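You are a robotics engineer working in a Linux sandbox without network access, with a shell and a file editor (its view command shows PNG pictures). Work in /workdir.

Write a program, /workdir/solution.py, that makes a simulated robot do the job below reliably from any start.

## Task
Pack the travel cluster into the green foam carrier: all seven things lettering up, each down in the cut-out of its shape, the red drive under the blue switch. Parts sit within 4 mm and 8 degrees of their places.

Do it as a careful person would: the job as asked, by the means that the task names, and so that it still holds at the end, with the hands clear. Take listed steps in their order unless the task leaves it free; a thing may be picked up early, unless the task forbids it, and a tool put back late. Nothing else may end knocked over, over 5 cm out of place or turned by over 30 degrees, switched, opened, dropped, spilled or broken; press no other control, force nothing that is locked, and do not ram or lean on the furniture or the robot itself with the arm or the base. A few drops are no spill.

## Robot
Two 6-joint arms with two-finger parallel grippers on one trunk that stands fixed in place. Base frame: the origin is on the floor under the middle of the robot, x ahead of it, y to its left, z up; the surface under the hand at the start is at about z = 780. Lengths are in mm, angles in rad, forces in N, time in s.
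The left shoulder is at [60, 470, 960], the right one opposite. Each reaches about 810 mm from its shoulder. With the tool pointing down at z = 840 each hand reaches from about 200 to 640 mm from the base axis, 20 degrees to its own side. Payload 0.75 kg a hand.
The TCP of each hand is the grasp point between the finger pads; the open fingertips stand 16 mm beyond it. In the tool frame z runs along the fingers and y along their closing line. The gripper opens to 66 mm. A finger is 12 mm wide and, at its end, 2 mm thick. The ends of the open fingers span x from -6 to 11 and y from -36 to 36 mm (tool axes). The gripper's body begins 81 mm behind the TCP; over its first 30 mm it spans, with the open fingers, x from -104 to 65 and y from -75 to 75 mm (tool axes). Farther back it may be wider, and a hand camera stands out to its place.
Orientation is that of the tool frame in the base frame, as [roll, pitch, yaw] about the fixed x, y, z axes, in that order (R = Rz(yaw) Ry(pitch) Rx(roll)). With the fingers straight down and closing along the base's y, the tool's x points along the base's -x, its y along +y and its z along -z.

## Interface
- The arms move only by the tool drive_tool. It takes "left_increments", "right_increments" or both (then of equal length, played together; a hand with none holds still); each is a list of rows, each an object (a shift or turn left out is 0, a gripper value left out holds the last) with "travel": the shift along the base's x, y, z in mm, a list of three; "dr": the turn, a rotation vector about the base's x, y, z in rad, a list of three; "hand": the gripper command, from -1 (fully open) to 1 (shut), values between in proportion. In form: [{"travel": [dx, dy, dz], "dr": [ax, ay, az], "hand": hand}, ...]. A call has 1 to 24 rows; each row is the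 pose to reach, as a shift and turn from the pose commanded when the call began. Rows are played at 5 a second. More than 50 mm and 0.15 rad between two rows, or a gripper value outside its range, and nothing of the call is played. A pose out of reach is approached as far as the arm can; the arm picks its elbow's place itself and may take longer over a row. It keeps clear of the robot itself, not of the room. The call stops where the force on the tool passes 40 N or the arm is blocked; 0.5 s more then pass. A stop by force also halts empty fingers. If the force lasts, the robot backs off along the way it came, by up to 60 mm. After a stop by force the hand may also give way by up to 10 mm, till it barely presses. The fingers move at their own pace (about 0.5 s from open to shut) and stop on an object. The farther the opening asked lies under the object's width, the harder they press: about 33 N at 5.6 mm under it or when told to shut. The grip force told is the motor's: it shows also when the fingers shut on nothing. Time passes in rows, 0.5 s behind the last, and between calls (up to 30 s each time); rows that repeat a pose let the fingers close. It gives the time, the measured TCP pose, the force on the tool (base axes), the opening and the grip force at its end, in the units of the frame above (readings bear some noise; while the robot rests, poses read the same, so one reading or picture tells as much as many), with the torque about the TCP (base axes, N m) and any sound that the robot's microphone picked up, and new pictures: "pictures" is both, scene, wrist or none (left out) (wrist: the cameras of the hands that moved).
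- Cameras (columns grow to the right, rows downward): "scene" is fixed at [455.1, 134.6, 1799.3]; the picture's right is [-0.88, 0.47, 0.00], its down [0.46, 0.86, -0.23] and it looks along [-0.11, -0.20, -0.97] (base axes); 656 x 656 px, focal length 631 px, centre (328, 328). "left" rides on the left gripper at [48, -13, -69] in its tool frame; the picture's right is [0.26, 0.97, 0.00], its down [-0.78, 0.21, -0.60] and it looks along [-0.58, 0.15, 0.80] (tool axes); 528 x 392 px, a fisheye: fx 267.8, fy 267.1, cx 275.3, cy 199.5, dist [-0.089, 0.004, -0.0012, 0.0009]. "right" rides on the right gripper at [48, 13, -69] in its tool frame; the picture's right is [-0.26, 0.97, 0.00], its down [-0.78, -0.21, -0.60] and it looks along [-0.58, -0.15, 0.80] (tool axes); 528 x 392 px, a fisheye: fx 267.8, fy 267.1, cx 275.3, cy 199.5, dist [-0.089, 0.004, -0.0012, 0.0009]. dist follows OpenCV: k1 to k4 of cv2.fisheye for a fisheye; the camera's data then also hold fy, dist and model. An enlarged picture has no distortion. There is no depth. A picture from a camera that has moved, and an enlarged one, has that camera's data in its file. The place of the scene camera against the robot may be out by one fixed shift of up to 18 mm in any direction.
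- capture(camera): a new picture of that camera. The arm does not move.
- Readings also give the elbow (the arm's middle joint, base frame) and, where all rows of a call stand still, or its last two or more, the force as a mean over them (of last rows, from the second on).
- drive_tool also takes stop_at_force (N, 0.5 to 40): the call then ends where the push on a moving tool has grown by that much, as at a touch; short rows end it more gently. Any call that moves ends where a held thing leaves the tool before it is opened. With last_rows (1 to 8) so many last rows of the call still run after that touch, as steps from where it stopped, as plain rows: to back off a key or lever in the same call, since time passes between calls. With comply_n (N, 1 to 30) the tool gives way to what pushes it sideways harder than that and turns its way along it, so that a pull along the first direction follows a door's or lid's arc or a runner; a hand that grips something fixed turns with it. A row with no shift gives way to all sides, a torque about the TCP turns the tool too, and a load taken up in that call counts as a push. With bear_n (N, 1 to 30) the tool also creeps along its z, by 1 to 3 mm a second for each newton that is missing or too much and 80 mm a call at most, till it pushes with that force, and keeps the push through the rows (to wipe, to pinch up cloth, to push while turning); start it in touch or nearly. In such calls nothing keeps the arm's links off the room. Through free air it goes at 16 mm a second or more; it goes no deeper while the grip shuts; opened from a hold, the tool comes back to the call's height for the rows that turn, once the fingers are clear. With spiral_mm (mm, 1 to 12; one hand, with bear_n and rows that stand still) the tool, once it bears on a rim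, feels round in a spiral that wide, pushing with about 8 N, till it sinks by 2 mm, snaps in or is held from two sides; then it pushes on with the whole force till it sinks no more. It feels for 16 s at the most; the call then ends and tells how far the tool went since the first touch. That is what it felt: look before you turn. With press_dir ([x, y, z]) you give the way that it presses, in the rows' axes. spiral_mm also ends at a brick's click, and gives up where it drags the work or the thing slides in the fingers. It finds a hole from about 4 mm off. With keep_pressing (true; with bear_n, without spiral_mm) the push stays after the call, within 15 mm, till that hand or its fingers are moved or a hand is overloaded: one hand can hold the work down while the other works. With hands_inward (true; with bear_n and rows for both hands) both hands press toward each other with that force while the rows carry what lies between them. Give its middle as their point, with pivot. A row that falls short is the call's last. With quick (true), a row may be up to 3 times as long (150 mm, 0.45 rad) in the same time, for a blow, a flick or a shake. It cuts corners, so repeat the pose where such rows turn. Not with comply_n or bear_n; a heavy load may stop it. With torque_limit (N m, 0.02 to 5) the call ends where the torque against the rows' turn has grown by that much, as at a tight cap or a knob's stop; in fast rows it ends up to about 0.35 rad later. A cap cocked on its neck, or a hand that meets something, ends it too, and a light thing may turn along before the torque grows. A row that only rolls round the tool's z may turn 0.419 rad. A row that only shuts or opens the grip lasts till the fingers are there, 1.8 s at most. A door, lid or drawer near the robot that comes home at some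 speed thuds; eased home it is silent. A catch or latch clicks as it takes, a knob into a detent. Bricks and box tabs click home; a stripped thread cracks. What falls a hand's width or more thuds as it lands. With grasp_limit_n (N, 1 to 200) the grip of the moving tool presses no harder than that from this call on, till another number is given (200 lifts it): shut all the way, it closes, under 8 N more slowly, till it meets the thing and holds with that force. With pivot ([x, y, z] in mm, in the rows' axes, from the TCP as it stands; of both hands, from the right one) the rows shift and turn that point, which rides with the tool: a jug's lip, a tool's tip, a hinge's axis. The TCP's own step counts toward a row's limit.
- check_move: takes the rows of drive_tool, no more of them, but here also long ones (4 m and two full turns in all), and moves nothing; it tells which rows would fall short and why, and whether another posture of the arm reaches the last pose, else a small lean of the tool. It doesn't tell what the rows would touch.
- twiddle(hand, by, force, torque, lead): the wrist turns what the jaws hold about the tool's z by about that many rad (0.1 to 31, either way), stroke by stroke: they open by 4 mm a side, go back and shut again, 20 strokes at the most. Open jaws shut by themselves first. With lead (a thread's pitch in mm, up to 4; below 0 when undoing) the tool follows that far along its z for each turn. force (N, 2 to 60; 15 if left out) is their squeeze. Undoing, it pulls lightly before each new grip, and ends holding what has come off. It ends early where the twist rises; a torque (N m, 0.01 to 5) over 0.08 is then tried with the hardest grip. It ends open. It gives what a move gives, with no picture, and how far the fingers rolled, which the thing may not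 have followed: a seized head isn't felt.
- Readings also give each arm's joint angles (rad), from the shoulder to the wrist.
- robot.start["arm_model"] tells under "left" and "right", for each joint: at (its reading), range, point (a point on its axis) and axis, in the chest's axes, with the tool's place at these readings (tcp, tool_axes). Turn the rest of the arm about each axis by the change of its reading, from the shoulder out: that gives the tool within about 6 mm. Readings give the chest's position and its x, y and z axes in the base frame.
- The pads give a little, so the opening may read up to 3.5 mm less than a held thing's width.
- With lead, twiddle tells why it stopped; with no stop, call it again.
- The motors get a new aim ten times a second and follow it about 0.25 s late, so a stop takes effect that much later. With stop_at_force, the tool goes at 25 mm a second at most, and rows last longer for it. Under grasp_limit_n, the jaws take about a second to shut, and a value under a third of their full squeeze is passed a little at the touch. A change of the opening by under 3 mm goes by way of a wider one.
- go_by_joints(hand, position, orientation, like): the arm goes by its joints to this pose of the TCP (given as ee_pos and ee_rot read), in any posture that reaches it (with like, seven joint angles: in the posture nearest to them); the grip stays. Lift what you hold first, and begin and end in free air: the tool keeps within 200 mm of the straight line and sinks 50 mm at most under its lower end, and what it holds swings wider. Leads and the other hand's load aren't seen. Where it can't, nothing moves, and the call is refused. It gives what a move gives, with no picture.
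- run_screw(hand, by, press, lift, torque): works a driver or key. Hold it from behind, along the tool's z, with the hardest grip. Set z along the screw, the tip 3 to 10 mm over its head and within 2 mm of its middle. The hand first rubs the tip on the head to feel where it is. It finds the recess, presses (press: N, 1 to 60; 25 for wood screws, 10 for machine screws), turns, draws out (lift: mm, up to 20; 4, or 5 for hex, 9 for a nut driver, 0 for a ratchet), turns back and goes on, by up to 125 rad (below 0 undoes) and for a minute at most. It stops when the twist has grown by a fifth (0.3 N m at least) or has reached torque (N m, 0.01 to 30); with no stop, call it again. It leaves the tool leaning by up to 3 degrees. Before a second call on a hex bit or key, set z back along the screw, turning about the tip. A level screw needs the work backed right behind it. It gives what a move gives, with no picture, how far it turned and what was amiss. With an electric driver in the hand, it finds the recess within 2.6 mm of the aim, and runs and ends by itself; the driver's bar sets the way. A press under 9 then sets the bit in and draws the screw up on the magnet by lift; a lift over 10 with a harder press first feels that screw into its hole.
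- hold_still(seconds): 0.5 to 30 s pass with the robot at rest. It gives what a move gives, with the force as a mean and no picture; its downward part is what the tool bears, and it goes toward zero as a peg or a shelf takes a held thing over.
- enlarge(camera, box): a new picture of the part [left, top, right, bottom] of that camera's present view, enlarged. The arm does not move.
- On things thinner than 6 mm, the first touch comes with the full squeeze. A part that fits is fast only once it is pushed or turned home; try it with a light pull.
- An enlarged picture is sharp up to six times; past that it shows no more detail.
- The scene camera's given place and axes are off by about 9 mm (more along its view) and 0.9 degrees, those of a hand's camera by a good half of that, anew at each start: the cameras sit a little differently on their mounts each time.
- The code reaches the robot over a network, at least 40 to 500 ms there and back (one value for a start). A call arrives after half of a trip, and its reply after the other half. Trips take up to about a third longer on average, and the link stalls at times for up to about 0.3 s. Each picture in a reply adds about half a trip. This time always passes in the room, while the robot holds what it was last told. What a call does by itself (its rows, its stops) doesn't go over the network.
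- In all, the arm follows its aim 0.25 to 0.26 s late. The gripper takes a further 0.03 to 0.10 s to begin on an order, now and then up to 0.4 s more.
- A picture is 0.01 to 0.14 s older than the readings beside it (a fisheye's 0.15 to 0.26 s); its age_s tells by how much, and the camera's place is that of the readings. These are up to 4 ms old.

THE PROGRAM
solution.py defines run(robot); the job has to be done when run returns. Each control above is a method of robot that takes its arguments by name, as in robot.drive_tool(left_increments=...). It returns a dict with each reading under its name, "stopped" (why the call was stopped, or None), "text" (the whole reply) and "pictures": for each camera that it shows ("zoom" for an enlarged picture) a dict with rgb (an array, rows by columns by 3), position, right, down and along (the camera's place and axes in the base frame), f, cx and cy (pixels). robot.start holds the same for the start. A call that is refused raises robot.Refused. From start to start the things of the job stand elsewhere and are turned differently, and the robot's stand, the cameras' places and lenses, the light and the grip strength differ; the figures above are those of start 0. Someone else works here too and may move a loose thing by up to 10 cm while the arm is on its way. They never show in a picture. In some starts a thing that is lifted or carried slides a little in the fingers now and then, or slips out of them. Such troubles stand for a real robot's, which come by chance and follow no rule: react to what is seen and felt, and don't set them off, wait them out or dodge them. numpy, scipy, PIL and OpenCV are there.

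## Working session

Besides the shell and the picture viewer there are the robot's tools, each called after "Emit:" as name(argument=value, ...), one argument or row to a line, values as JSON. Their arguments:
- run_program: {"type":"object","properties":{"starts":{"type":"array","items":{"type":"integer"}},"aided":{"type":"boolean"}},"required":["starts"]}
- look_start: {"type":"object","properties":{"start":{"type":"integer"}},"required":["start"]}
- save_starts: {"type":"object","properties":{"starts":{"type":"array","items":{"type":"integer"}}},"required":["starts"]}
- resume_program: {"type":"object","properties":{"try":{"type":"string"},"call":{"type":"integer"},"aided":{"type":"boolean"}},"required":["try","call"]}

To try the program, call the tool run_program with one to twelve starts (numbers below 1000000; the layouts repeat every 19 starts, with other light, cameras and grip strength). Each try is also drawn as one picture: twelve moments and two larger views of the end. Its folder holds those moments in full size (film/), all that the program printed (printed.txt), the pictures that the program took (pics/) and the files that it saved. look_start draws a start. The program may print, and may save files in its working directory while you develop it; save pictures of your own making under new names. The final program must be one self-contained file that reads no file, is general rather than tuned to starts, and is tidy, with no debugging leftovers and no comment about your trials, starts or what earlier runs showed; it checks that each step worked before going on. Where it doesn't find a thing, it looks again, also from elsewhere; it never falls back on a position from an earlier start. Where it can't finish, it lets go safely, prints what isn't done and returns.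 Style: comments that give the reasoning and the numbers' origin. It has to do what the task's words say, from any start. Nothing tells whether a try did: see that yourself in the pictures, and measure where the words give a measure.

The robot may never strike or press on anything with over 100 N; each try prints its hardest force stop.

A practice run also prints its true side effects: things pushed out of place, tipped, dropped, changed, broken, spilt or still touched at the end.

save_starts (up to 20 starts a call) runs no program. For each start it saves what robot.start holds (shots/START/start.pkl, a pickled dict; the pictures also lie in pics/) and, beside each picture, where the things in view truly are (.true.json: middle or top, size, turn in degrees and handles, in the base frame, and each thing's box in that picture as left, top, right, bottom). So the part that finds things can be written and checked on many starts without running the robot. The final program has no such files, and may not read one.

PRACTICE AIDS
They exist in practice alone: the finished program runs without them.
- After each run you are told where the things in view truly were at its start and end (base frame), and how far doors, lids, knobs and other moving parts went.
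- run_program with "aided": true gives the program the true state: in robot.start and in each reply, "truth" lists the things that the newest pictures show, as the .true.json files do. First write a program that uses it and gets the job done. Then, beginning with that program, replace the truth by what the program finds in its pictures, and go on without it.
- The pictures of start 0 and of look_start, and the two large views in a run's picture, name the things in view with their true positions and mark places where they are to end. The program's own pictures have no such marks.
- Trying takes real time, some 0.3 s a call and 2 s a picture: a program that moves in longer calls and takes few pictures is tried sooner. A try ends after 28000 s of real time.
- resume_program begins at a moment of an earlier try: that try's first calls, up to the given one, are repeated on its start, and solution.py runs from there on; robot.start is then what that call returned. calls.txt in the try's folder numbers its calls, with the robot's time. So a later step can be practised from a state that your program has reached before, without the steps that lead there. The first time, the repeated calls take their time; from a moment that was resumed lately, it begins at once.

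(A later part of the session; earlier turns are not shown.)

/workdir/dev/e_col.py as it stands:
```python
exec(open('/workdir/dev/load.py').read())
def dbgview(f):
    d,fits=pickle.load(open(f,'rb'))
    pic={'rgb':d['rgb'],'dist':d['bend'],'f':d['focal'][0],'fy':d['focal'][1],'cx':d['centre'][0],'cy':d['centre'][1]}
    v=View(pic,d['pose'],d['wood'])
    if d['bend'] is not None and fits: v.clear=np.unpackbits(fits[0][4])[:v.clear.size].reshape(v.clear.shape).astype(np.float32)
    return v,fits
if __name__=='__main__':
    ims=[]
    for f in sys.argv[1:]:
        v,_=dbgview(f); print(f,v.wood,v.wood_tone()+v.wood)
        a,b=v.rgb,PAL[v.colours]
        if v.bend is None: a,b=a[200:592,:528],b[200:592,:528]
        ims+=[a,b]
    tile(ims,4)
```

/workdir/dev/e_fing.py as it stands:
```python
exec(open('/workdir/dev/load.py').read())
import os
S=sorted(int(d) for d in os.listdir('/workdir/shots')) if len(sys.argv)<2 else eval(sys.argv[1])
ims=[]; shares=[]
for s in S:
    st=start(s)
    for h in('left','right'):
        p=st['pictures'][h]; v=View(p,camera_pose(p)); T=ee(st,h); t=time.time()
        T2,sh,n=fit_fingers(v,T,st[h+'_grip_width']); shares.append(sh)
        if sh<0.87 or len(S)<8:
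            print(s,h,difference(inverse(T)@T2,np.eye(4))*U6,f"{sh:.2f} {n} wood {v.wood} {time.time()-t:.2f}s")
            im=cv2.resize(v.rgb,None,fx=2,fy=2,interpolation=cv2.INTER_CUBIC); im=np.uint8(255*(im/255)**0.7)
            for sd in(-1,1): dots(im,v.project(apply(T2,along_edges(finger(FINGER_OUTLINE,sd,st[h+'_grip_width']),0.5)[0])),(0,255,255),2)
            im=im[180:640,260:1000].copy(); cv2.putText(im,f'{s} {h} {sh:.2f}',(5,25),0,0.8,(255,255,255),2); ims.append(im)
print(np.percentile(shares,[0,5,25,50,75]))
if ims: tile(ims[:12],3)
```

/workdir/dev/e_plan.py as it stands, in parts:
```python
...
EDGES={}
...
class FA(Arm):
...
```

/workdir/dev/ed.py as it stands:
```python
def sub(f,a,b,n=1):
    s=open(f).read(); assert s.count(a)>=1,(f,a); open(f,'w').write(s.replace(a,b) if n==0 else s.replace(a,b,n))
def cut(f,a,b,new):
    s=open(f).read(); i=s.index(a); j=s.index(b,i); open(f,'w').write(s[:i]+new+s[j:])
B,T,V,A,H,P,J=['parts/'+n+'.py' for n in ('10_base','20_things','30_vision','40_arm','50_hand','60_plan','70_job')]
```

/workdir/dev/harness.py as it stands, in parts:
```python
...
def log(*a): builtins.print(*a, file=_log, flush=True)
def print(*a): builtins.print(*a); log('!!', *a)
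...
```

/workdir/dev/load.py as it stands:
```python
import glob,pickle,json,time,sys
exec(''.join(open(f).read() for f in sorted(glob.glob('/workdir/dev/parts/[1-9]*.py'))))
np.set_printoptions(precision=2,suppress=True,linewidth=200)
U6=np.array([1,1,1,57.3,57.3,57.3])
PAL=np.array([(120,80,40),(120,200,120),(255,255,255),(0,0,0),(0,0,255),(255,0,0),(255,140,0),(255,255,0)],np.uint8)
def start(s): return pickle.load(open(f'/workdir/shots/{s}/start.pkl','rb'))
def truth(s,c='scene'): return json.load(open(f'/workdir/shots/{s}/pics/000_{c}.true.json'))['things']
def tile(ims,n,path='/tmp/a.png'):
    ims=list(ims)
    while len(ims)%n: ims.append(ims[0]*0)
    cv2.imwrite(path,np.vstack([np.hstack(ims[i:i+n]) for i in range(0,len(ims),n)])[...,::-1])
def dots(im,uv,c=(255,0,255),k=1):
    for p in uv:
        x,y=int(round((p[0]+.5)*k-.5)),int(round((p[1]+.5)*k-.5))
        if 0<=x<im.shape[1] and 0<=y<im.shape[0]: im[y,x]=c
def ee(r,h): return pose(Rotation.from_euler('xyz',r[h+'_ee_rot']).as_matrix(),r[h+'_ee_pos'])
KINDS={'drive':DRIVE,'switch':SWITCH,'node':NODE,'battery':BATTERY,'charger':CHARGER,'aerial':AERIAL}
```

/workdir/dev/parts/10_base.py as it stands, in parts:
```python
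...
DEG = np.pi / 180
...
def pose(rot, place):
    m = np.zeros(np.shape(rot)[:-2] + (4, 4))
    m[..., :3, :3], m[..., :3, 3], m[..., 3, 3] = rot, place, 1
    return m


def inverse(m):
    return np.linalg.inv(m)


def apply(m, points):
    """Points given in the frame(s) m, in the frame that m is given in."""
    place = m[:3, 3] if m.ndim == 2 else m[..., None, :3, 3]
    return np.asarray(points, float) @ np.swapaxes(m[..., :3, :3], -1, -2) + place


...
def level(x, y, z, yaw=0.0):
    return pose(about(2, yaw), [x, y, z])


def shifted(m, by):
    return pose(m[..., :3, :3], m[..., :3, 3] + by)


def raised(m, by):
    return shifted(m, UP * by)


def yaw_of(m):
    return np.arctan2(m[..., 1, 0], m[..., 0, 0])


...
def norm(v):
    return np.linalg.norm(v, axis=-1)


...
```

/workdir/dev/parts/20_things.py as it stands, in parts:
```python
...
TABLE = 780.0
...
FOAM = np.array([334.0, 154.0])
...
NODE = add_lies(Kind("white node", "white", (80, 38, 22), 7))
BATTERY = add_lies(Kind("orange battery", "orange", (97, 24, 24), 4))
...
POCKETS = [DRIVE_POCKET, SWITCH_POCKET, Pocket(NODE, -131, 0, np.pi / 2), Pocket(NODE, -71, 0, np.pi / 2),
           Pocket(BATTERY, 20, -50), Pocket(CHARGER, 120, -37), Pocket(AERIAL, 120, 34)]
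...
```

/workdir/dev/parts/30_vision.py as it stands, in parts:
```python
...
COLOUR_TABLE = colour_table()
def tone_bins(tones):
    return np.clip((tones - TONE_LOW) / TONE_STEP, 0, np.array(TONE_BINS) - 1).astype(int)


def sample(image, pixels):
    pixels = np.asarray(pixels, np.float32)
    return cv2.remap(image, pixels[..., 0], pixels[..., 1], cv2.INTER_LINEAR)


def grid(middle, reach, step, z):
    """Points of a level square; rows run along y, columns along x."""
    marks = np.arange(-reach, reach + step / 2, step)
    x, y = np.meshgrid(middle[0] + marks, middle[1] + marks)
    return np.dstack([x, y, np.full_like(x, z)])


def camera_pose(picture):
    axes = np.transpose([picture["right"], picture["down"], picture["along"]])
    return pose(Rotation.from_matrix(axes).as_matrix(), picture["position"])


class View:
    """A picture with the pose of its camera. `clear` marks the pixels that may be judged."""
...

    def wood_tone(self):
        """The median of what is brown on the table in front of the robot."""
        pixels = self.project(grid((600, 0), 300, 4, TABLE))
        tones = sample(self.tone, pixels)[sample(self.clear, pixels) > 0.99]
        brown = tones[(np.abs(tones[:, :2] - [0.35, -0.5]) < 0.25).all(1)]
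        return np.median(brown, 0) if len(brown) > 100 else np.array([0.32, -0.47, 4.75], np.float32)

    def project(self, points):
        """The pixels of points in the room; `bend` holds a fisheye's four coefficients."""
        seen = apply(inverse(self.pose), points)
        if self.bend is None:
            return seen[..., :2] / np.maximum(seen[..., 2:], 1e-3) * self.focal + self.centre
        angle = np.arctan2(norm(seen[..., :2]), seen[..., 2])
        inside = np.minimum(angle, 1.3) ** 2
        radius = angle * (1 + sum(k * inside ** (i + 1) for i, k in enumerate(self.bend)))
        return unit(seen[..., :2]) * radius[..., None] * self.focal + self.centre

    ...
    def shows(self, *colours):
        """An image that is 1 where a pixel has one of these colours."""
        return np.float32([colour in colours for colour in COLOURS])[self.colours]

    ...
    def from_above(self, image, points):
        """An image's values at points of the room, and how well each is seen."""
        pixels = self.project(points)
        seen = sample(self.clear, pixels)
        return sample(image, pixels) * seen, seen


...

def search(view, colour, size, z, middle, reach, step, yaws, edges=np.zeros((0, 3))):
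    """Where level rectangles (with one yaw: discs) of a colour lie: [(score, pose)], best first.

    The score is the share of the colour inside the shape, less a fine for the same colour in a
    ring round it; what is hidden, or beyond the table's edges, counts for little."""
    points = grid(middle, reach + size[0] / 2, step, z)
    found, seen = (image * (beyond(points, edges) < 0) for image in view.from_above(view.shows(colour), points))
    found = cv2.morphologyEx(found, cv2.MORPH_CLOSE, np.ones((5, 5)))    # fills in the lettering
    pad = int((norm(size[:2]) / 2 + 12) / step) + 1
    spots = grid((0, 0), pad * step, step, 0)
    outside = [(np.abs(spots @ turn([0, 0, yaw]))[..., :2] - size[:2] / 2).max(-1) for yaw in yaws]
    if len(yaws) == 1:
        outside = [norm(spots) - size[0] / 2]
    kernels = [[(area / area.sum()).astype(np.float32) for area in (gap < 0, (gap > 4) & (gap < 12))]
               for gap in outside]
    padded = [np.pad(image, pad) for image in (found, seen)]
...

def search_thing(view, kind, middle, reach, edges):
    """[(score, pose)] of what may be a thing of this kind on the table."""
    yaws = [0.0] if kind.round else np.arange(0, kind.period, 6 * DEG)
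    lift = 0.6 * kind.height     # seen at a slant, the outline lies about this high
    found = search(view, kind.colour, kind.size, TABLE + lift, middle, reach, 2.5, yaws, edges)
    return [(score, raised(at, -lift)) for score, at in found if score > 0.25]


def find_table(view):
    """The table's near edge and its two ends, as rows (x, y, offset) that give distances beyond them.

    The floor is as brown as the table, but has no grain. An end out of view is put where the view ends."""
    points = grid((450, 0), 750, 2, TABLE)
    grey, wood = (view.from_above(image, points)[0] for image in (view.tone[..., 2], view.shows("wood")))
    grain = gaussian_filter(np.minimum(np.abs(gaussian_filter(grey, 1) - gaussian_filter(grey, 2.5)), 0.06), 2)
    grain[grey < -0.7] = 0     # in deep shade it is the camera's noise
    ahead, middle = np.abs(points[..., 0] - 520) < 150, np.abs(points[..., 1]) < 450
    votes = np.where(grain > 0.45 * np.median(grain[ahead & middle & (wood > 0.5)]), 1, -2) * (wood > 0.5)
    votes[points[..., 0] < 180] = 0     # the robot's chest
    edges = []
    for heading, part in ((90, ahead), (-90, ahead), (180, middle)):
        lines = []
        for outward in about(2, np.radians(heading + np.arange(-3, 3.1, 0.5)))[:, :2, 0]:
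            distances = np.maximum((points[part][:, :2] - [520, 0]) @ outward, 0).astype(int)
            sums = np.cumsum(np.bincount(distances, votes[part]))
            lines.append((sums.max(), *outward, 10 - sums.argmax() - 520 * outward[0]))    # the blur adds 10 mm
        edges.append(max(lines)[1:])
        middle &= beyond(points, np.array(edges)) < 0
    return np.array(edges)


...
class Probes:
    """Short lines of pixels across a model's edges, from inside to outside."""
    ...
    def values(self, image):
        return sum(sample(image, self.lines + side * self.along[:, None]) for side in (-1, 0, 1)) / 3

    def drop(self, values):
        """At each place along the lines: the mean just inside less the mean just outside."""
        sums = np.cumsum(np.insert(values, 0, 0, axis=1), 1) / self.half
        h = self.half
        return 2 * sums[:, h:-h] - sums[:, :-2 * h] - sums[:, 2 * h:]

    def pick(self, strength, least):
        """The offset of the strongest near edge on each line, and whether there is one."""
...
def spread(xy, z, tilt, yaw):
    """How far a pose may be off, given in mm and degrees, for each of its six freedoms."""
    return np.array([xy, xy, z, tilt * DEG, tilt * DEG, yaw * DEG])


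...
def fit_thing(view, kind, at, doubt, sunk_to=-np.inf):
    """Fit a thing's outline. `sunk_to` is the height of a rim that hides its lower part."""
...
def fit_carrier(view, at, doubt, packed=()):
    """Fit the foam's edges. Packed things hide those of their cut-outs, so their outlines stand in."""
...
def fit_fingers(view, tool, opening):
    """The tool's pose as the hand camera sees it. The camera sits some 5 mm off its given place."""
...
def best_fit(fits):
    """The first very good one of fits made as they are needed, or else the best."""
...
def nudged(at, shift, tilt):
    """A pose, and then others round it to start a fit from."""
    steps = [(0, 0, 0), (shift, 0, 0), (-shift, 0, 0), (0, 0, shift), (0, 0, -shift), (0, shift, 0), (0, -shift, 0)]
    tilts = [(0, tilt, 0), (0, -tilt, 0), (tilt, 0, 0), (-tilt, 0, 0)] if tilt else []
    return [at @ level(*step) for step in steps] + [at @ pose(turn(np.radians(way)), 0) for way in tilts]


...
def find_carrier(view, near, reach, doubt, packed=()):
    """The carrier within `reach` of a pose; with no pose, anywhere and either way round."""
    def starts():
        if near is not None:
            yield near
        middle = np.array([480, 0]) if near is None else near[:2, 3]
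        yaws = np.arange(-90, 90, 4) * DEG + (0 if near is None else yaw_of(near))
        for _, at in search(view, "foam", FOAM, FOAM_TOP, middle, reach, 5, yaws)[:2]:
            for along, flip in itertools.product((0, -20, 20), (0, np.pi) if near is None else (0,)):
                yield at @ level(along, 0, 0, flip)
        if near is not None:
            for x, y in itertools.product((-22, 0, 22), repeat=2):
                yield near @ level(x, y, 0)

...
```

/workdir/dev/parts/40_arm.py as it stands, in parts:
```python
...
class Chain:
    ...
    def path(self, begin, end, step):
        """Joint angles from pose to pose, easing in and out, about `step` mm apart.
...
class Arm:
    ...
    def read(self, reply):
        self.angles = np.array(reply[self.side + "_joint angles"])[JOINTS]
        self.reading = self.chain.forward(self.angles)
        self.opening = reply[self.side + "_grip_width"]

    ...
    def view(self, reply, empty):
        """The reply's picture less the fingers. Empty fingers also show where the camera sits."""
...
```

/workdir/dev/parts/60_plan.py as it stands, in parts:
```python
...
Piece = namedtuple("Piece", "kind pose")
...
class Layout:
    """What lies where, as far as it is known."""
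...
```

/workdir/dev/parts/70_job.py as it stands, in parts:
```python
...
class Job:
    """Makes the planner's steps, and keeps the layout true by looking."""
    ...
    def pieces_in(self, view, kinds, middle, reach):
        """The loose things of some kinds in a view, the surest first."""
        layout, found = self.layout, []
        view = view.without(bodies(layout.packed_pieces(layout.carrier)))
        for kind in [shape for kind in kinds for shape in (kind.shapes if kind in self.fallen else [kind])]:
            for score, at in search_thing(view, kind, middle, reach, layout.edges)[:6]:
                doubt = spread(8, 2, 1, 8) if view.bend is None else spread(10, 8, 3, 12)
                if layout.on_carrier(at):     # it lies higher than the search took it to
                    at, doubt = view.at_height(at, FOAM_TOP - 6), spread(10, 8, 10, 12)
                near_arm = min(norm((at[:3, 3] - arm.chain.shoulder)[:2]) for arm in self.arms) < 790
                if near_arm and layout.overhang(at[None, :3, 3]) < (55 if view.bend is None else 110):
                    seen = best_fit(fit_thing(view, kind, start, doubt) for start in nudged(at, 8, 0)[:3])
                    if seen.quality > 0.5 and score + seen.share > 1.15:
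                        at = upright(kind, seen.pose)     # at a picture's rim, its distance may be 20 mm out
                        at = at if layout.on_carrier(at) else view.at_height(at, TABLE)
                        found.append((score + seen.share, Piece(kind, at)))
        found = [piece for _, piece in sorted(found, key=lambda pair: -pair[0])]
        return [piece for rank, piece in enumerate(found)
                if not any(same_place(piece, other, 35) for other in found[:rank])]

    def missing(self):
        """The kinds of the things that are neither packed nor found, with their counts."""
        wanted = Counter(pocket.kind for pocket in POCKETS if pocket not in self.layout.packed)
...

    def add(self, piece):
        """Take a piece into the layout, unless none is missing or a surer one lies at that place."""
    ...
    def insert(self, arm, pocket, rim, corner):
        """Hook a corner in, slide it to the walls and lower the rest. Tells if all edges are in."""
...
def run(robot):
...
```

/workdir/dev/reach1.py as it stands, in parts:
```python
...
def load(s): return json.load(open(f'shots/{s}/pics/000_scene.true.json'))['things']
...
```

```bash
cd /workdir/dev; cp -r parts parts_027; python3 - <<'E'
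import sys; sys.path.insert(0,'.')
from ed import *
cut(V,'    def wood_tone(self):','    def project(self','''    def wood_tone(self):
        """The median of what is brown on the table in front of the robot.

        The fingers are as brown and fill half a hand camera's view, but are at least twice as dark."""
        pixels = self.project(grid((600, 0), 300, 4, TABLE))
        tones = sample(self.tone, pixels)[sample(self.clear, pixels) > 0.99]
        brown = tones[(np.abs(tones[:, :2] - [0.35, -0.5]) < 0.25).all(1)]
        if len(brown) < 100:
            return np.array([0.31, -0.46, 4.8], np.float32)     # the usual one
        return np.median(brown[brown[:, 2] > np.percentile(brown[:, 2], 90) - np.log(2)], 0)

''')
E
cat > e_refit.py <<'E'
exec(open('/workdir/dev/load.py').read())
from PIL import Image
import random, os
from multiprocessing import Pool
cv2.setNumThreads(1)
def pic(run,name):
    p=json.load(open(f'{run}/pics/{name}.json')); p['rgb']=np.array(Image.open(f'{run}/pics/{name}.png').convert('RGB')); return p
def woods(run):
    out=[]
    for h in('left','right'):
        p=pic(run,'000_'+h); v=View(p,camera_pose(p)); tone=v.tone+v.wood
        px=v.project(grid((600,0),300,4,TABLE)); t=sample(tone,px)[sample(v.clear,px)>0.99]
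        out.append((np.median(t[(np.abs(t[:,:2]-[0.35,-0.5])<0.25).all(1)],0),v.wood))
    return out
def mk(d,wood,clear):
    v=View({'rgb':d['rgb'],'dist':d['bend'],'f':d['focal'][0],'fy':d['focal'][1],'cx':d['centre'][0],'cy':d['centre'][1]},d['pose'],np.float32(wood))
    v.clear=np.unpackbits(clear)[:v.clear.size].reshape(v.clear.shape).astype(np.float32); return v
def one(run):
    W=woods(run); fs=sorted(glob.glob(run+'/dbg/*.pkl')); random.Random(1).shuffle(fs); out=[]
    for f in fs[:45]:
        d,fits=pickle.load(open(f,'rb'))
        if d['bend'] is None: continue
        old,new=min(W,key=lambda w:np.abs(w[0]-d['wood']).sum())
        for name,at,doubt,sunk,clear,res in fits[:2]:
            if res[1]*min(res[2]/60,1)<0.55 or (name and '[' in name): continue
            qs=[]
            for w in (old,new,new-[0,0,0.15]):
                v=mk(d,w,clear)
                r=fit_thing(v,KINDS[name.split()[1]],at,doubt,sunk) if name else fit_carrier(v,at,doubt,[POCKETS[i] for i in sunk])
                qs.append((r.quality,norm((r.pose-res[0])[:3,3])))
            out.append((f,name or 'carrier',*np.ravel(qs)))
    return out
if __name__=='__main__':
    runs=sorted(glob.glob('/workdir/runs/02[0-267]_start*'))
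    R=sum(Pool(2).map(one,runs),[]); pickle.dump(R,open('/tmp/refit.pkl','wb'))
    for k in sorted({r[1] for r in R}):
        A=np.array([r[2:] for r in R if r[1]==k]); print(k,len(A),'mean q',A[:,::2].mean(0).round(3).tolist(),'q<.62',(A[:,::2]<.62).sum(0),'moved>2',(A[:,1::2]>2).sum(0))
E
time python3 e_refit.py; python3 e_fing.py
```

```text
black charger 97 mean q [0.969, 0.966, 0.969] q<.62 [1 1 1] moved>2 [4 5 7]
blue switch 83 mean q [0.991, 0.99, 0.99] q<.62 [0 0 0] moved>2 [0 0 0]
carrier 1083 mean q [0.955, 0.959, 0.959] q<.62 [0 0 0] moved>2 [0 0 0]
orange battery 96 mean q [0.987, 0.991, 0.991] q<.62 [0 0 0] moved>2 [0 2 2]
red drive 82 mean q [0.977, 0.977, 0.979] q<.62 [0 0 0] moved>2 [3 3 3]
white node 210 mean q [0.974, 0.974, 0.975] q<.62 [0 0 0] moved>2 [3 3 3]
yellow aerial 85 mean q [0.98, 0.979, 0.978] q<.62 [0 0 0] moved>2 [0 2 2]
4 left [-5.13  4.9   1.05 -0.09 -0.11  0.04] 0.87 154 wood [ 0.3  -0.46  4.87] 0.17s
9 right [-1.18  0.06  6.76  0.    0.3   0.  ] 0.85 152 wood [ 0.29 -0.45  5.05] 0.16s
21 right [10.29  0.92  2.51  0.04  0.31  0.11] 0.81 144 wood [ 0.32 -0.49  4.74] 0.15s
31 left [-3.25  5.39 -9.38  0.26  0.08 -0.32] 0.83 148 wood [ 0.31 -0.45  4.52] 0.16s
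34 left [-5.66 -3.11 12.8   0.37  0.15 -0.26] 0.75 134 wood [ 0.28 -0.43  4.99] 0.17s
36 left [ 5.28 -0.44  0.18 -0.04 -0.23  0.22] 0.79 140 wood [ 0.33 -0.45  4.89] 0.15s
79 left [ 3.03  0.91 -4.52 -0.09 -0.01  0.85] 0.82 146 wood [ 0.29 -0.43  4.8 ] 0.16s
94 left [ 6.89 -1.09 -4.49  0.02 -0.06 -0.06] 0.80 143 wood [ 0.36 -0.49  4.73] 0.16s
97 left [  0.87  -3.42 -16.09  -0.51  -0.01   1.21] 0.76 136 wood [ 0.29 -0.44  4.81] 0.16s
99 left [ 2.95  3.59 -7.73 -0.29  0.16  0.61] 0.79 140 wood [ 0.36 -0.49  4.72] 0.20s
100 right [-3.71  4.89  2.22 -0.03 -0.08 -0.11] 0.86 153 wood [ 0.23 -0.39  4.9 ] 0.17s
105 right [-7.47  0.93  2.55  0.03 -0.02  0.02] 0.78 139 wood [ 0.28 -0.46  4.99] 0.17s
106 left [ 1.41  0.94 -1.91 -0.24  0.16  0.17] 0.82 146 wood [ 0.3  -0.49  4.72] 0.17s
[0.75 0.81 0.91 0.96 0.98]
real	2m30.302s
user	4m54.729s
sys	0m1.483s
```

```bash
cd /workdir/dev; cat > e_fing2.py <<'E'
exec(open('/workdir/dev/e_refit.py').read().split('def woods')[0])
def variant(name):
    if name=='old': Probes.dark_edges=lambda s: s.pick(-s.drop(s.values(s.view.tone)[...,2]),0.15)
    else: Probes.dark_edges=lambda s: s.pick(-s.drop(np.minimum(np.exp(2*s.values(s.view.tone)[...,2]),0.7)),name)
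VS=['old',0.06,0.1,0.15]
def one(run):
    s=int(run.split('start')[1])
    if not os.path.exists(f'/workdir/shots/{s}'): return []
    st=start(s); out=[]
    for h in('left','right'):
        p0=st['pictures'][h]; mount=inverse(ee(st,h))@camera_pose(p0); wood=View(p0,camera_pose(p0)).wood
        names=[os.path.basename(f)[:-5] for f in sorted(glob.glob(f'{run}/pics/*_{h}.json'))][:2]
        for vi,vn in enumerate(VS):
            variant(vn); res=[]
            for n in names:
                p=pic(run,n); v=View(p,camera_pose(p),wood); T=v.pose@inverse(mount)
                T2,sh,_=fit_fingers(v,T,st[h+'_grip_width']); res.append((sh,(inverse(T)@T2)[:3,3]))
            out.append((s,h,vi,res))
    return out
if __name__=='__main__':
    runs={int(r.split('start')[1]):r for r in sorted(glob.glob('/workdir/runs/0[12]*_start*')) if len(glob.glob(r+'/pics/*'))>40}
    R=sum(Pool(2).map(one,list(runs.values())),[])
    for vi,vn in enumerate(VS):
        A=[r for r in R if r[2]==vi]; sh=np.array([[x[0] for x in r[3]] for r in A])
        print(vn,len(A),'start',np.percentile(sh[:,0],[0,10,50]),'calib',np.percentile(sh[:,1],[0,10,50]),'best',np.percentile(sh.max(1),[0,10,50]))
        for r in A:
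            if norm(r[3][0][1]-r[3][1][1])>1.5 or max(r[3][0][0],r[3][1][0])<0.87: print('   ',r[0],r[1],[(round(x[0],2),x[1].round(1).tolist()) for x in r[3]])
E
time python3 e_fing2.py
```

```text
old 60 start [0.76 0.86 0.96] calib [0.84 0.92 0.96] best [0.9  0.94 0.97]
    79 left [(np.float64(0.82), [3.0, 0.9, -4.5]), (np.float64(0.94), [-1.4, -1.9, 8.6])]
    97 left [(np.float64(0.76), [0.9, -3.4, -16.1]), (np.float64(0.98), [-3.4, -6.6, -4.6])]
0.06 60 start [0.75 0.83 0.94] calib [0.83 0.91 0.95] best [0.91 0.92 0.97]
    79 left [(np.float64(0.82), [3.0, 0.9, -4.5]), (np.float64(0.92), [-1.4, -1.9, 8.6])]
    97 left [(np.float64(0.76), [0.9, -3.4, -16.1]), (np.float64(0.96), [-3.4, -6.6, -4.6])]
0.1 60 start [0.7  0.81 0.94] calib [0.8  0.89 0.94] best [0.87 0.9  0.96]
    97 left [(np.float64(0.75), [0.9, -3.4, -16.1]), (np.float64(0.96), [-3.4, -6.6, -4.6])]
0.15 60 start [0.6  0.77 0.9 ] calib [0.8  0.85 0.92] best [0.81 0.88 0.94]
    89 right [(np.float64(0.81), [4.4, 0.0, -2.2]), (np.float64(0.84), [4.4, 0.0, -2.2])]
    101 right [(np.float64(0.78), [5.0, -2.3, -6.8]), (np.float64(0.86), [5.0, -2.3, -6.8])]
    106 left [(np.float64(0.8), [1.4, 0.9, -1.9]), (np.float64(0.87), [1.5, 1.0, -1.8])]
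    108 left [(np.float64(0.73), [10.6, 4.2, -6.3]), (np.float64(0.81), [10.6, 4.2, -6.5])]
real	0m44.171s
user	1m20.140s
sys	0m6.806s
```

```bash
cd /workdir/dev; diff -r parts_027 parts; cat e_scene.py; cat > /tmp/t.py <<'E'
exec(open('/workdir/dev/e_col.py').read().split("if __name__")[0])
v,f=dbgview('/workdir/runs/027_start117/dbg/037.pkl')
at=level(354.5,-465.5,780,30*DEG)
for y in (-9,-5,0,5,9):
    P=apply(at,np.array([(x,y,24) for x in np.linspace(-44,44,9)]))
    print(y,sample(v.tone,v.project(P)[None])[0].round(2).tolist())
E
python3 /tmp/t.py | sed -E 's/([0-9]\.[0-9]{2})[0-9]+/\1/g'
```

```text
diff -r parts_027/30_vision.py parts/30_vision.py
75c75,77
<         """The median of what is brown on the table in front of the robot."""
---
>         """The median of what is brown on the table in front of the robot.
> 
>         The fingers are as brown and fill half a hand camera's view, but are at least twice as dark."""
79c81,83
<         return np.median(brown, 0) if len(brown) > 100 else np.array([0.32, -0.47, 4.75], np.float32)
---
>         if len(brown) < 100:
>             return np.array([0.31, -0.46, 4.8], np.float32)     # the usual one
>         return np.median(brown[brown[:, 2] > np.percentile(brown[:, 2], 90) - np.log(2)], 0)
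from load import *
for s in range(38):
    p=start(s)['pictures']['scene']; t=time.time(); v=View(p,camera_pose(p)); T=truth(s)
    sc,c=search(v,'foam',FOAM,FOAM_TOP,np.array([480,0]),300,5,np.arange(0,np.pi,4*DEG))[0]
    fits=[fit_carrier(v,c@level(0,0,0,a),spread(10,15,0.7,4),(7,4,3,2,2)) for a in(0,np.pi)]
    c,sh,n=max(fits,key=lambda f:f[2]); tc=T[0]
    off=c[:3,3]-[*tc['centre'][:2],814]
    out=f"{s} car {sc:.2f} {fits[0][1]:.2f}/{fits[1][1]:.2f} {off.round(0)} {np.degrees(wrap(yaw_of(c)-tc['yaw']*DEG)):.1f} |"
    for k,kind in KINDS.items():
        tr=[x for x in T if k in x['name']]
        F=search_thing(v,kind,np.array([430,-60]),560)
        for sc,a in F:
            d=[(norm(a[:2,3]-off[:2]-x['centre'][:2]),x) for x in tr]
            d=min(d,key=lambda q:q[0]) if d else (999,None)
            if d[0]<35: out+=f" {k[:2]} {sc:.2f},{d[0]:.0f},{np.degrees(wrap(yaw_of(a)-d[1]['yaw']*DEG,kind.period)):.0f}"
            elif sc>0.3: out+=f" [{k[:2]} {sc:.2f} {a[0,3]:.0f},{a[1,3]:.0f}]"
    print(out,round(time.time()-t,1))
-9 [[-0.10, 0.20, 0.46], [-0.12, 0.23, 0.49], [-0.14, 0.21, 0.49], [-0.14, 0.23, 0.5], [-0.12, 0.21, 0.49], [-0.11, 0.21, 0.47], [-0.10, 0.20, 0.46], [-0.09, 0.20, 0.44], [-0.07, 0.18, 0.43]]
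-5 [[-0.10, 0.20, 0.46], [-0.11, 0.21, 0.46], [-0.18, 0.28, 0.5], [-0.20, 0.31, 0.54], [-0.20, 0.31, 0.55], [-0.18, 0.28, 0.5], [-0.17, 0.27, 0.49], [-0.05, 0.18, 0.40], [-0.03, 0.15, 0.40]]
0 [[-0.05, 0.18, 0.40], [-0.07, 0.18, 0.41], [-0.25, 0.36, 0.61], [-0.23, 0.37, 0.60], [-0.21, 0.33, 0.58], [-0.21, 0.33, 0.54], [-0.25, 0.37, 0.62], [-0.0, 0.11, 0.34], [0.01, 0.10, 0.33]]
5 [[-0.00, 0.14, 0.36], [-0.00, 0.14, 0.34], [-0.02, 0.17, 0.33], [-0.05, 0.18, 0.37], [-0.02, 0.15, 0.34], [-0.03, 0.15, 0.34], [-0.07, 0.21, 0.38], [0.05, 0.05, 0.28], [0.05, 0.05, 0.28]]
9 [[0.07, 0.03, 0.25], [0.10, 0.03, 0.25], [0.07, 0.05, 0.25], [0.09, 0.03, 0.25], [0.09, 0.03, 0.25], [0.09, 0.02, 0.25], [0.09, 0.02, 0.25], [0.10, 0.01, 0.25], [0.10, 0.01, 0.25]]
```

```bash
cd /workdir/dev; python3 - <<'E'
import sys; sys.path.insert(0,'.')
from ed import *
sub(V,'def search(view, colour, size,','def search(view, colours, size,')
sub(V,'"""Where level rectangles (with one yaw: discs) of a colour lie','"""Where level rectangles (with one yaw: discs) of some colours lie')
sub(V,'''    The score is the share of the colour inside the shape, less a fine for the same colour in a
    ring round it;''','''    The score is the share of the colours inside the shape, less a fine for the same colours in a
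    ring round it;''')
sub(V,'view.from_above(view.shows(colour), points))\n    found = cv2.morph','view.from_above(view.shows(*colours), points))\n    found = cv2.morph')
sub(V,'search(view, "foam", FOAM,','search(view, ["foam"], FOAM,')
cut(V,'def search_thing(','def find_table','''def search_thing(view, kind, middle, reach, edges):
    """[(score, pose)] of what may be a thing of this kind on the table, best first."""
    yaws = [0.0] if kind.round else np.arange(0, kind.period, 6 * DEG)
    lift = 0.6 * kind.height     # seen at a slant, the outline lies about this high
    found = search(view, [kind.colour], kind.size, TABLE + lift, middle, reach, 2.5, yaws, edges)
    if kind.colour not in ("black", "white"):     # where a lamp mirrors in its top, that part is white
        found += search(view, [kind.colour, "white"], kind.size, TABLE + lift, middle, reach, 2.5, yaws, edges)
    return [(score, raised(at, -lift)) for score, at in sorted(found, key=lambda hit: -hit[0]) if score > 0.25]


''')
sub(J,"found.append((score + seen.share, Piece(kind, at)))","""# Seen at a slant, a lying thing may have the outline of a standing one, but is likelier.
                        found.append((score + seen.share + 0.3 * (kind is kind.flat), Piece(kind, at)))""")
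E
cat > e_find.py <<'E'
exec(open('/workdir/dev/e_plan.py').read().split('def sim')[0])
exec(open('/workdir/dev/e_col.py').read().split("if __name__")[0].split('\n',1)[1])
import os
from multiprocessing import Pool
cv2.setNumThreads(1)
def stub(s,fallen):
    st=start(s); j=Job.__new__(Job); j.layout=Layout(); j.arms=[FA(st,h,np.random.default_rng(0),0) for h in('left','right')]
    j.fallen=set(KINDS.values()) if fallen else set(); return j,st
def one(a):
    s,fallen=a; j,st=stub(s,fallen); p=st['pictures']['scene']; v=View(p,camera_pose(p)); T=truth(s); t=time.time()
    c=find_carrier(v,None,350,spread(7,15,0.7,4)).pose; off=c[:3,3]-[*T[0]['centre'][:2],814]
    v=View(p,shifted(camera_pose(p),-off)); j.layout.carrier=level(*T[0]['centre'][:2],814,yaw_of(c)); j.layout.edges=find_table(v); t=time.time()
    F=j.pieces_in(v,list(KINDS.values()),np.array([450,0]),620); out=''
    for f in F:
        tr=[x for x in T if f.kind.name.split()[1] in x['name'] and norm(f.pose[:2,3]-x['centre'][:2])<22]
        ok=bool(tr) and f.kind is f.kind.flat; added=j.add(f)
        if not ok: out+=f" {'FALSE' if added else 'extra'} {f.kind.name}{f.kind.size if f.kind is not f.kind.flat else ''}{f.pose[:2,3].round()}"
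    for k,n in j.missing().items():
        if len([x for x in T if k.name.split()[1] in x['name']])>(2 if k is NODE else 1)-n: out+=' MISSED '+k.name
    return s,out,time.time()-t
if __name__=='__main__':
    S=sorted(int(d) for d in os.listdir('/workdir/shots'))
    for fallen in (0,1):
        R=Pool(2).map(one,[(s,fallen) for s in S]); print('fallen',fallen,'time',np.mean([r[2] for r in R]))
        for r in R:
            if r[1]: print(r[0],r[1])
    j,st=stub(117,1); j.layout.carrier=level(414,-45,814,-np.pi/2); j.layout.edges=EDGES[3]
    p=st['pictures']['right']; wood=View(p,camera_pose(p)).wood
    for n in (37,39,38,154,155,157,158):
        v,f=dbgview(f'/workdir/runs/027_start117/dbg/{n:03d}.pkl')
        if v.bend is not None:
            v.tone+=v.wood-wood; v.colours=COLOUR_TABLE[tuple(np.moveaxis(tone_bins(v.tone),-1,0))]
            r=best_fit(fit_thing(v,BATTERY.on_end,a,f[0][2]) for a in nudged(f[0][1],8,0)[:3]); print('   first fit',r.quality)
        print(n,[(k.size,a[:3,3].round(),round(yaw_of(a)/DEG)) for k,a in j.pieces_in(v,[BATTERY],np.array([386,-448]),140)])
E
time python3 e_find.py
```

```text
fallen 0 time 2.985784880046187
0  MISSED red drive MISSED white node MISSED black charger
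1  extra red drive[405. -60.] extra red drive[339. 323.] extra black charger[ 754. -524.]
2  MISSED white node
4  extra red drive[343. 286.]
5  extra red drive[424. 234.] MISSED red drive MISSED black charger
6  extra red drive[352. -46.]
7  extra red drive[ 551. -192.] MISSED black charger
9  extra red drive[317. 237.] MISSED black charger
10  extra red drive[292. 400.] extra red drive[537. -37.]
11  extra red drive[541. 126.]
12  extra red drive[ 443. -150.]
13  extra red drive[623.  62.]
14  extra red drive[ 516. -448.] extra red drive[446. 254.]
15  MISSED white node
16  MISSED red drive MISSED white node
17  extra red drive[457. 402.] extra red drive[ 619. -100.] extra orange battery[726. 104.] extra white node[721.  96.] extra red drive[725.  85.]
18  extra white node[ 788. -513.] extra yellow aerial[ 601. -313.]
19  extra red drive[304. 302.]
20  extra red drive[336. 321.] extra red drive[408. -59.]
21  MISSED white node
22  extra red drive[327. 233.] extra red drive[ 522. -300.]
24  extra red drive[ 332. -176.] extra red drive[418. 228.]
25  extra red drive[346. -49.] extra orange battery[770. 142.]
26  extra blue switch[ 544. -203.]
27  extra red drive[345. 309.]
28  extra red drive[ 414. -177.]
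29  extra red drive[294. 398.]
30  extra red drive[536. 121.] MISSED blue switch MISSED yellow aerial
31  extra red drive[ 446. -153.] extra red drive[433. 290.]
32  extra red drive[281. 276.] extra blue switch[614.  70.] MISSED red drive
33  extra red drive[441. 254.] extra red drive[ 525. -444.]
34  extra red drive[ 474. -515.] MISSED white node MISSED black charger
35  extra red drive[268. 100.] MISSED red drive MISSED orange battery
36  extra red drive[452. 397.] extra red drive[622. -91.]
37  extra red drive[ 518. -315.] extra white node[ 777. -517.]
74  extra red drive[445. 393.]
89  extra red drive[624.  66.] extra red drive[279. 277.] extra white node[ 745. -398.] extra blue switch[ 750. -413.]
93  extra red drive[453. 395.]
94  extra blue switch[ 734. -520.]
95  extra red drive[303. 302.]
96  extra red drive[336. 318.] extra yellow aerial[ 475. -422.]
97  extra red drive[ 324. -129.]
98  extra red drive[ 526. -294.] extra white node[ 784. -510.]
99  extra red drive[ 581. -175.] extra blue switch[ 784. -385.] extra blue switch[ 574. -161.]
100  extra red drive[ 734. -274.]
101  extra red drive[351. -43.]
103  extra red drive[353. 305.] extra red drive[ 298. -117.]
104  MISSED black charger
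105  extra red drive[296. 397.]
106  extra red drive[541. 127.]
112  extra red drive[453. 399.]
117  extra red drive[324. 231.]
136  extra red drive[331. 231.] MISSED yellow aerial
fallen 1 time 10.804943717759231
0  FALSE red drive[16. 44. 72.][299. 314.] extra blue switch[94. 23. 56.][ 492. -141.] MISSED white node MISSED black charger
1  extra red drive[405. -60.] extra red drive[339. 323.] extra black charger[ 754. -524.] extra black charger[28. 44. 44.][223.  97.]
2  extra red drive[72. 16. 44.][ 739. -300.] extra white node[80. 22. 38.][ 441. -341.] FALSE white node[80. 22. 38.][337. 306.]
3  extra yellow aerial[23. 50. 50.][ 701. -530.] extra blue switch[94. 23. 56.][ 537. -294.]
4  extra red drive[343. 286.] extra red drive[16. 44. 72.][ 286. -223.] extra white node[22. 38. 80.][ 283. -224.] extra red drive[16. 44. 72.][ 775. -169.]
5  extra red drive[424. 234.] extra orange battery[24. 24. 97.][ 331. -180.] extra blue switch[23. 56. 94.][ 328. -165.] FALSE red drive[72. 16. 44.][ 454. -290.] MISSED black charger
6  extra red drive[352. -46.] extra blue switch[23. 56. 94.][231. 226.]
7  extra red drive[ 551. -192.] extra blue switch[94. 23. 56.][ 547. -191.] MISSED black charger
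8  extra blue switch[23. 56. 94.][368. 307.] extra red drive[72. 16. 44.][351. 314.] extra blue switch[94. 23. 56.][ 290. -111.] extra red drive[16. 44. 72.][459. 275.]
9  extra red drive[317. 237.] extra orange battery[24. 24. 97.][ 466. -373.] extra red drive[16. 44. 72.][ 486. -400.] extra white node[80. 22. 38.][ 484. -410.] MISSED black charger
10  extra red drive[292. 400.] extra red drive[537. -37.] extra red drive[72. 16. 44.][229.  79.] extra orange battery[24. 24. 97.][ 468. -333.] extra red drive[72. 16. 44.][ 745. -199.] extra white node[80. 22. 38.][ 702. -465.] extra blue switch[94. 23. 56.][ 703. -471.] extra blue switch[23. 56. 94.][485. 373.] extra white node[22. 38. 80.][ 457. -326.] extra white node[80. 22. 38.][230.  82.]
11  extra red drive[541. 126.]
12  extra red drive[ 443. -150.] extra orange battery[24. 24. 97.][ 438. -347.] extra blue switch[94. 23. 56.][ 452. -156.]
13  extra red drive[623.  62.] extra yellow aerial[23. 50. 50.][274. 288.]
14  extra red drive[ 516. -448.] extra red drive[446. 254.]
15  extra red drive[16. 44. 72.][ 735. -400.] FALSE white node[22. 38. 80.][ 729. -327.] extra yellow aerial[23. 50. 50.][ 700. -524.] extra blue switch[23. 56. 94.][ 742. -405.] extra white node[22. 38. 80.][ 720. -499.]
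16  extra yellow aerial[23. 50. 50.][ 731. -360.] extra yellow aerial[23. 50. 50.][269.  81.] FALSE red drive[16. 44. 72.][ 280. -243.] extra orange battery[24. 24. 97.][ 391. -186.] FALSE white node[22. 38. 80.][273.  69.]
17  extra red drive[457. 402.] extra red drive[ 619. -100.] extra orange battery[726. 104.] extra white node[721.  96.] extra red drive[16. 44. 72.][714.  52.] extra white node[22. 38. 80.][719.  51.] extra red drive[725.  85.] extra yellow aerial[23. 50. 50.][725.  77.] extra blue switch[94. 23. 56.][723.  98.] extra orange battery[24. 24. 97.][602. -73.] extra blue switch[23. 56. 94.][554. 364.]
18  extra orange battery[24. 24. 97.][ 609. -309.] extra white node[ 788. -513.] extra yellow aerial[ 601. -313.] extra white node[22. 38. 80.][ 610. -306.] extra blue switch[23. 56. 94.][229. -74.] extra red drive[72. 16. 44.][ 367. -380.] extra red drive[72. 16. 44.][234. -81.] extra white node[22. 38. 80.][227. -64.]
19  extra red drive[304. 302.] extra white node[22. 38. 80.][ 720. -233.] extra red drive[16. 44. 72.][ 718. -225.] extra blue switch[23. 56. 94.][ 726. -233.] extra white node[22. 38. 80.][ 226. -221.]
20  extra red drive[336. 321.] extra red drive[408. -59.] extra white node[22. 38. 80.][ 231. -102.] extra red drive[16. 44. 72.][ 721. -140.] extra blue switch[23. 56. 94.][234.  60.] extra red drive[16. 44. 72.][ 234. -105.] extra yellow aerial[23. 50. 50.][271. -95.]
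21  extra blue switch[23. 56. 94.][449. 297.] extra red drive[72. 16. 44.][ 449. -338.] extra blue switch[23. 56. 94.][ 337. -129.] FALSE white node[22. 38. 80.][229. 119.] MISSED white node
22  extra red drive[327. 233.] extra red drive[ 522. -300.] extra orange battery[24. 24. 97.][ 715. -232.] extra white node[22. 38. 80.][ 234. -119.] extra blue switch[94. 23. 56.][ 524. -294.]
23  extra red drive[16. 44. 72.][278. -85.] extra white node[22. 38. 80.][280. -82.] extra red drive[16. 44. 72.][ 583. -145.] extra orange battery[24. 24. 97.][ 577. -147.]
24  extra red drive[ 332. -176.] extra red drive[418. 228.] extra orange battery[24. 24. 97.][775. 113.] extra yellow aerial[23. 50. 50.][768. 128.] extra white node[22. 38. 80.][766. 124.] extra red drive[72. 16. 44.][764. 140.] extra red drive[72. 16. 44.][ 739. -233.] extra yellow aerial[23. 50. 50.][ 333. -259.]
25  extra red drive[346. -49.] extra blue switch[23. 56. 94.][763. 125.] extra orange battery[770. 142.] extra red drive[72. 16. 44.][765. 130.] extra red drive[16. 44. 72.][468.  72.] extra white node[22. 38. 80.][ 725. -344.] extra white node[80. 22. 38.][769. 133.]
26  extra blue switch[ 544. -203.] extra white node[22. 38. 80.][ 229. -119.] extra white node[22. 38. 80.][ 718. -139.]
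27  extra red drive[345. 309.] extra red drive[72. 16. 44.][ 362. -368.]
28  extra red drive[ 414. -177.] extra white node[22. 38. 80.][231. -56.] extra red drive[72. 16. 44.][ 492. -411.] extra red drive[72. 16. 44.][316. 236.]
29  extra red drive[294. 398.] extra blue switch[23. 56. 94.][232. -32.] extra white node[22. 38. 80.][229. -24.]
30  extra red drive[536. 121.] extra orange battery[24. 24. 97.][ 360. -222.] FALSE blue switch[23. 56. 94.][368. 129.] MISSED yellow aerial
31  extra red drive[ 446. -153.] extra red drive[433. 290.] extra blue switch[94. 23. 56.][ 437. -148.] extra blue switch[23. 56. 94.][ 432. -365.]
32  extra red drive[281. 276.] extra blue switch[614.  70.] extra orange battery[24. 24. 97.][ 563. -153.] extra red drive[16. 44. 72.][ 559. -179.] extra white node[80. 22. 38.][ 556. -186.] extra blue switch[94. 23. 56.][ 553. -188.] extra blue switch[23. 56. 94.][412. 317.] MISSED red drive
33  extra red drive[441. 254.] extra red drive[ 525. -444.] extra red drive[16. 44. 72.][ 778. -351.] extra blue switch[94. 23. 56.][ 515. -444.]
34  extra red drive[ 474. -515.] extra red drive[16. 44. 72.][ 469. -281.] extra red drive[16. 44. 72.][ 717. -244.] extra white node[22. 38. 80.][ 472. -285.] extra blue switch[23. 56. 94.][ 471. -289.] MISSED white node MISSED black charger
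35  extra red drive[268. 100.] extra orange battery[24. 24. 97.][ 583. -200.] extra red drive[16. 44. 72.][ 590. -197.] extra white node[22. 38. 80.][ 597. -203.] extra white node[22. 38. 80.][ 717. -192.] MISSED red drive MISSED orange battery
36  extra red drive[452. 397.] extra red drive[622. -91.] extra red drive[72. 16. 44.][281. -96.] extra white node[80. 22. 38.][281. -99.] extra white node[22. 38. 80.][ 809. -519.]
37  extra red drive[ 518. -315.] extra white node[22. 38. 80.][233. -76.] extra white node[ 777. -517.] extra red drive[16. 44. 72.][232. -78.]
74  extra red drive[445. 393.] extra red drive[16. 44. 72.][ 285. -215.] extra red drive[16. 44. 72.][ 786. -203.] extra red drive[16. 44. 72.][ 783. -286.] extra yellow aerial[23. 50. 50.][ 771. -302.] extra white node[22. 38. 80.][ 783. -289.]
79  extra blue switch[23. 56. 94.][ 229. -143.] extra red drive[16. 44. 72.][ 717. -247.] extra red drive[16. 44. 72.][ 556. -287.] extra white node[22. 38. 80.][ 714. -246.]
89  extra red drive[624.  66.] extra orange battery[24. 24. 97.][ 574. -158.] extra red drive[279. 277.] extra white node[ 745. -398.] extra blue switch[ 750. -413.] extra red drive[72. 16. 44.][ 555. -180.]
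93  extra red drive[453. 395.] extra orange battery[24. 24. 97.][ 478. -119.] extra yellow aerial[23. 50. 50.][ 557. -315.]
94  extra orange battery[24. 24. 97.][ 617. -307.] extra red drive[16. 44. 72.][ 371. -374.] extra orange battery[24. 24. 97.][ 389. -368.] extra blue switch[ 734. -520.] extra red drive[16. 44. 72.][ 618. -301.] extra white node[22. 38. 80.][ 615. -304.] extra red drive[72. 16. 44.][ 738. -392.] extra blue switch[94. 23. 56.][ 522. -305.] extra white node[80. 22. 38.][ 360. -387.]
95  extra red drive[303. 302.] extra red drive[16. 44. 72.][ 719. -229.] extra white node[22. 38. 80.][232.  39.] extra red drive[72. 16. 44.][ 473. -388.] extra white node[22. 38. 80.][ 717. -233.] extra red drive[72. 16. 44.][ 736. -161.] extra blue switch[23. 56. 94.][ 726. -231.] extra red drive[72. 16. 44.][ 230. -186.] extra white node[22. 38. 80.][ 740. -159.]
96  extra red drive[336. 318.] extra yellow aerial[23. 50. 50.][ 479. -419.]
97  extra red drive[ 324. -129.] extra red drive[72. 16. 44.][ 441. -342.] extra white node[80. 22. 38.][ 437. -341.]
98  extra red drive[ 526. -294.] extra white node[ 784. -510.] extra blue switch[94. 23. 56.][ 537. -295.]
99  extra red drive[ 581. -175.] extra blue switch[ 784. -385.] extra blue switch[ 574. -161.] extra red drive[72. 16. 44.][ 486. -278.] extra red drive[16. 44. 72.][ 467. -379.]
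100  extra red drive[ 734. -274.] extra yellow aerial[23. 50. 50.][ 725. -264.] extra white node[22. 38. 80.][ 721. -256.] extra orange battery[24. 24. 97.][ 271. -122.] extra white node[22. 38. 80.][ 715. -174.] extra blue switch[23. 56. 94.][ 723. -255.] extra blue switch[23. 56. 94.][491. 312.]
101  extra red drive[351. -43.] extra orange battery[24. 24. 97.][500.  82.] extra red drive[16. 44. 72.][468.  81.] extra white node[22. 38. 80.][770. 120.] extra yellow aerial[23. 50. 50.][771. 124.] extra red drive[72. 16. 44.][ 737. -237.]
103  extra red drive[353. 305.] extra red drive[ 298. -117.] extra blue switch[23. 56. 94.][233. -47.] extra white node[22. 38. 80.][229. -38.]
104  extra red drive[16. 44. 72.][ 715. -239.] MISSED black charger
105  extra red drive[296. 397.] extra orange battery[24. 24. 97.][239. 161.] extra red drive[72. 16. 44.][ 460. -169.]
106  extra red drive[541. 127.] extra red drive[16. 44. 72.][ 771. -192.] extra white node[22. 38. 80.][ 780. -195.] extra orange battery[24. 24. 97.][ 775. -199.]
108  extra red drive[16. 44. 72.][ 718. -144.] extra yellow aerial[23. 50. 50.][289. 257.]
112  extra red drive[453. 399.] extra red drive[16. 44. 72.][ 778. -205.] extra red drive[16. 44. 72.][607. -76.] extra white node[22. 38. 80.][ 770. -122.] extra white node[22. 38. 80.][ 280. -205.]
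117  extra red drive[324. 231.] extra white node[80. 22. 38.][ 360. -499.] extra blue switch[23. 56. 94.][ 371. -488.] extra red drive[72. 16. 44.][ 359. -502.] extra yellow aerial[23. 50. 50.][ 343. -505.]
136  extra red drive[331. 231.] extra red drive[72. 16. 44.][ 352. -502.] extra blue switch[23. 56. 94.][ 360. -489.] extra white node[22. 38. 80.][233.  44.] FALSE yellow aerial[23. 50. 50.][ 374. -378.]
37 [(array([97., 24., 24.]), array([ 354., -466.,  780.]), 30), (array([24., 24., 97.]), array([ 385., -447.,  780.]), 28)]
39 [(array([97., 24., 24.]), array([ 355., -466.,  780.]), 30), (array([24., 24., 97.]), array([ 386., -448.,  780.]), 27)]
   first fit 0.44086021505376344
38 [(array([97., 24., 24.]), array([ 354., -467.,  780.]), 29)]
154 [(array([97., 24., 24.]), array([ 355., -466.,  780.]), 30), (array([24., 24., 97.]), array([ 386., -448.,  780.]), 27)]
   first fit 0.43548387096774194
155 [(array([97., 24., 24.]), array([ 348., -464.,  780.]), 28)]
   first fit 0.8010752688172043
157 [(array([97., 24., 24.]), array([ 347., -462.,  780.]), 28)]
   first fit 0.7771739130434783
158 [(array([97., 24., 24.]), array([ 347., -464.,  780.]), 27)]
real	8m6.928s
user	14m48.827s
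sys	0m3.701s
```

```bash
cd /workdir/dev; python3 - <<'E'
import sys; sys.path.insert(0,'.')
from ed import *
sub(V,'''    if kind.colour not in ("black", "white"):     # where a lamp mirrors in its top, that part is white
''','''    if kind is BATTERY:     # where a lamp mirrors in its top, orange is as pale as white
''')
E
sed -i 's/for fallen in (0,1):/for fallen in (0,):/' e_find.py; time python3 e_find.py | sed -E 's/ MISSED [a-z]+ [a-z]+//g' | grep -vE '^[0-9]+ *$'
```

```text
fallen 0 time 1.4635506827255775
1  extra black charger[ 754. -524.]
17  extra orange battery[726. 104.] extra white node[721.  96.]
18  extra white node[ 788. -513.]
25  extra orange battery[770. 142.]
37  extra white node[ 777. -517.]
89  extra white node[ 745. -398.]
98  extra white node[ 784. -510.]
37 [(array([97., 24., 24.]), array([ 354., -466.,  780.]), 30), (array([24., 24., 97.]), array([ 408., -435.,  780.]), 23)]
39 [(array([97., 24., 24.]), array([ 355., -466.,  780.]), 30), (array([24., 24., 97.]), array([ 403., -438.,  780.]), 24)]
   first fit 0.44086021505376344
38 [(array([97., 24., 24.]), array([ 354., -467.,  780.]), 29)]
154 [(array([97., 24., 24.]), array([ 355., -466.,  780.]), 30), (array([24., 24., 97.]), array([ 402., -438.,  780.]), 30)]
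   first fit 0.43548387096774194
155 [(array([97., 24., 24.]), array([ 348., -464.,  780.]), 28)]
   first fit 0.8010752688172043
157 [(array([97., 24., 24.]), array([ 347., -462.,  780.]), 28)]
   first fit 0.7771739130434783
158 [(array([97., 24., 24.]), array([ 347., -464.,  780.]), 27)]
real	1m13.837s
user	2m11.503s
sys	0m1.787s
```

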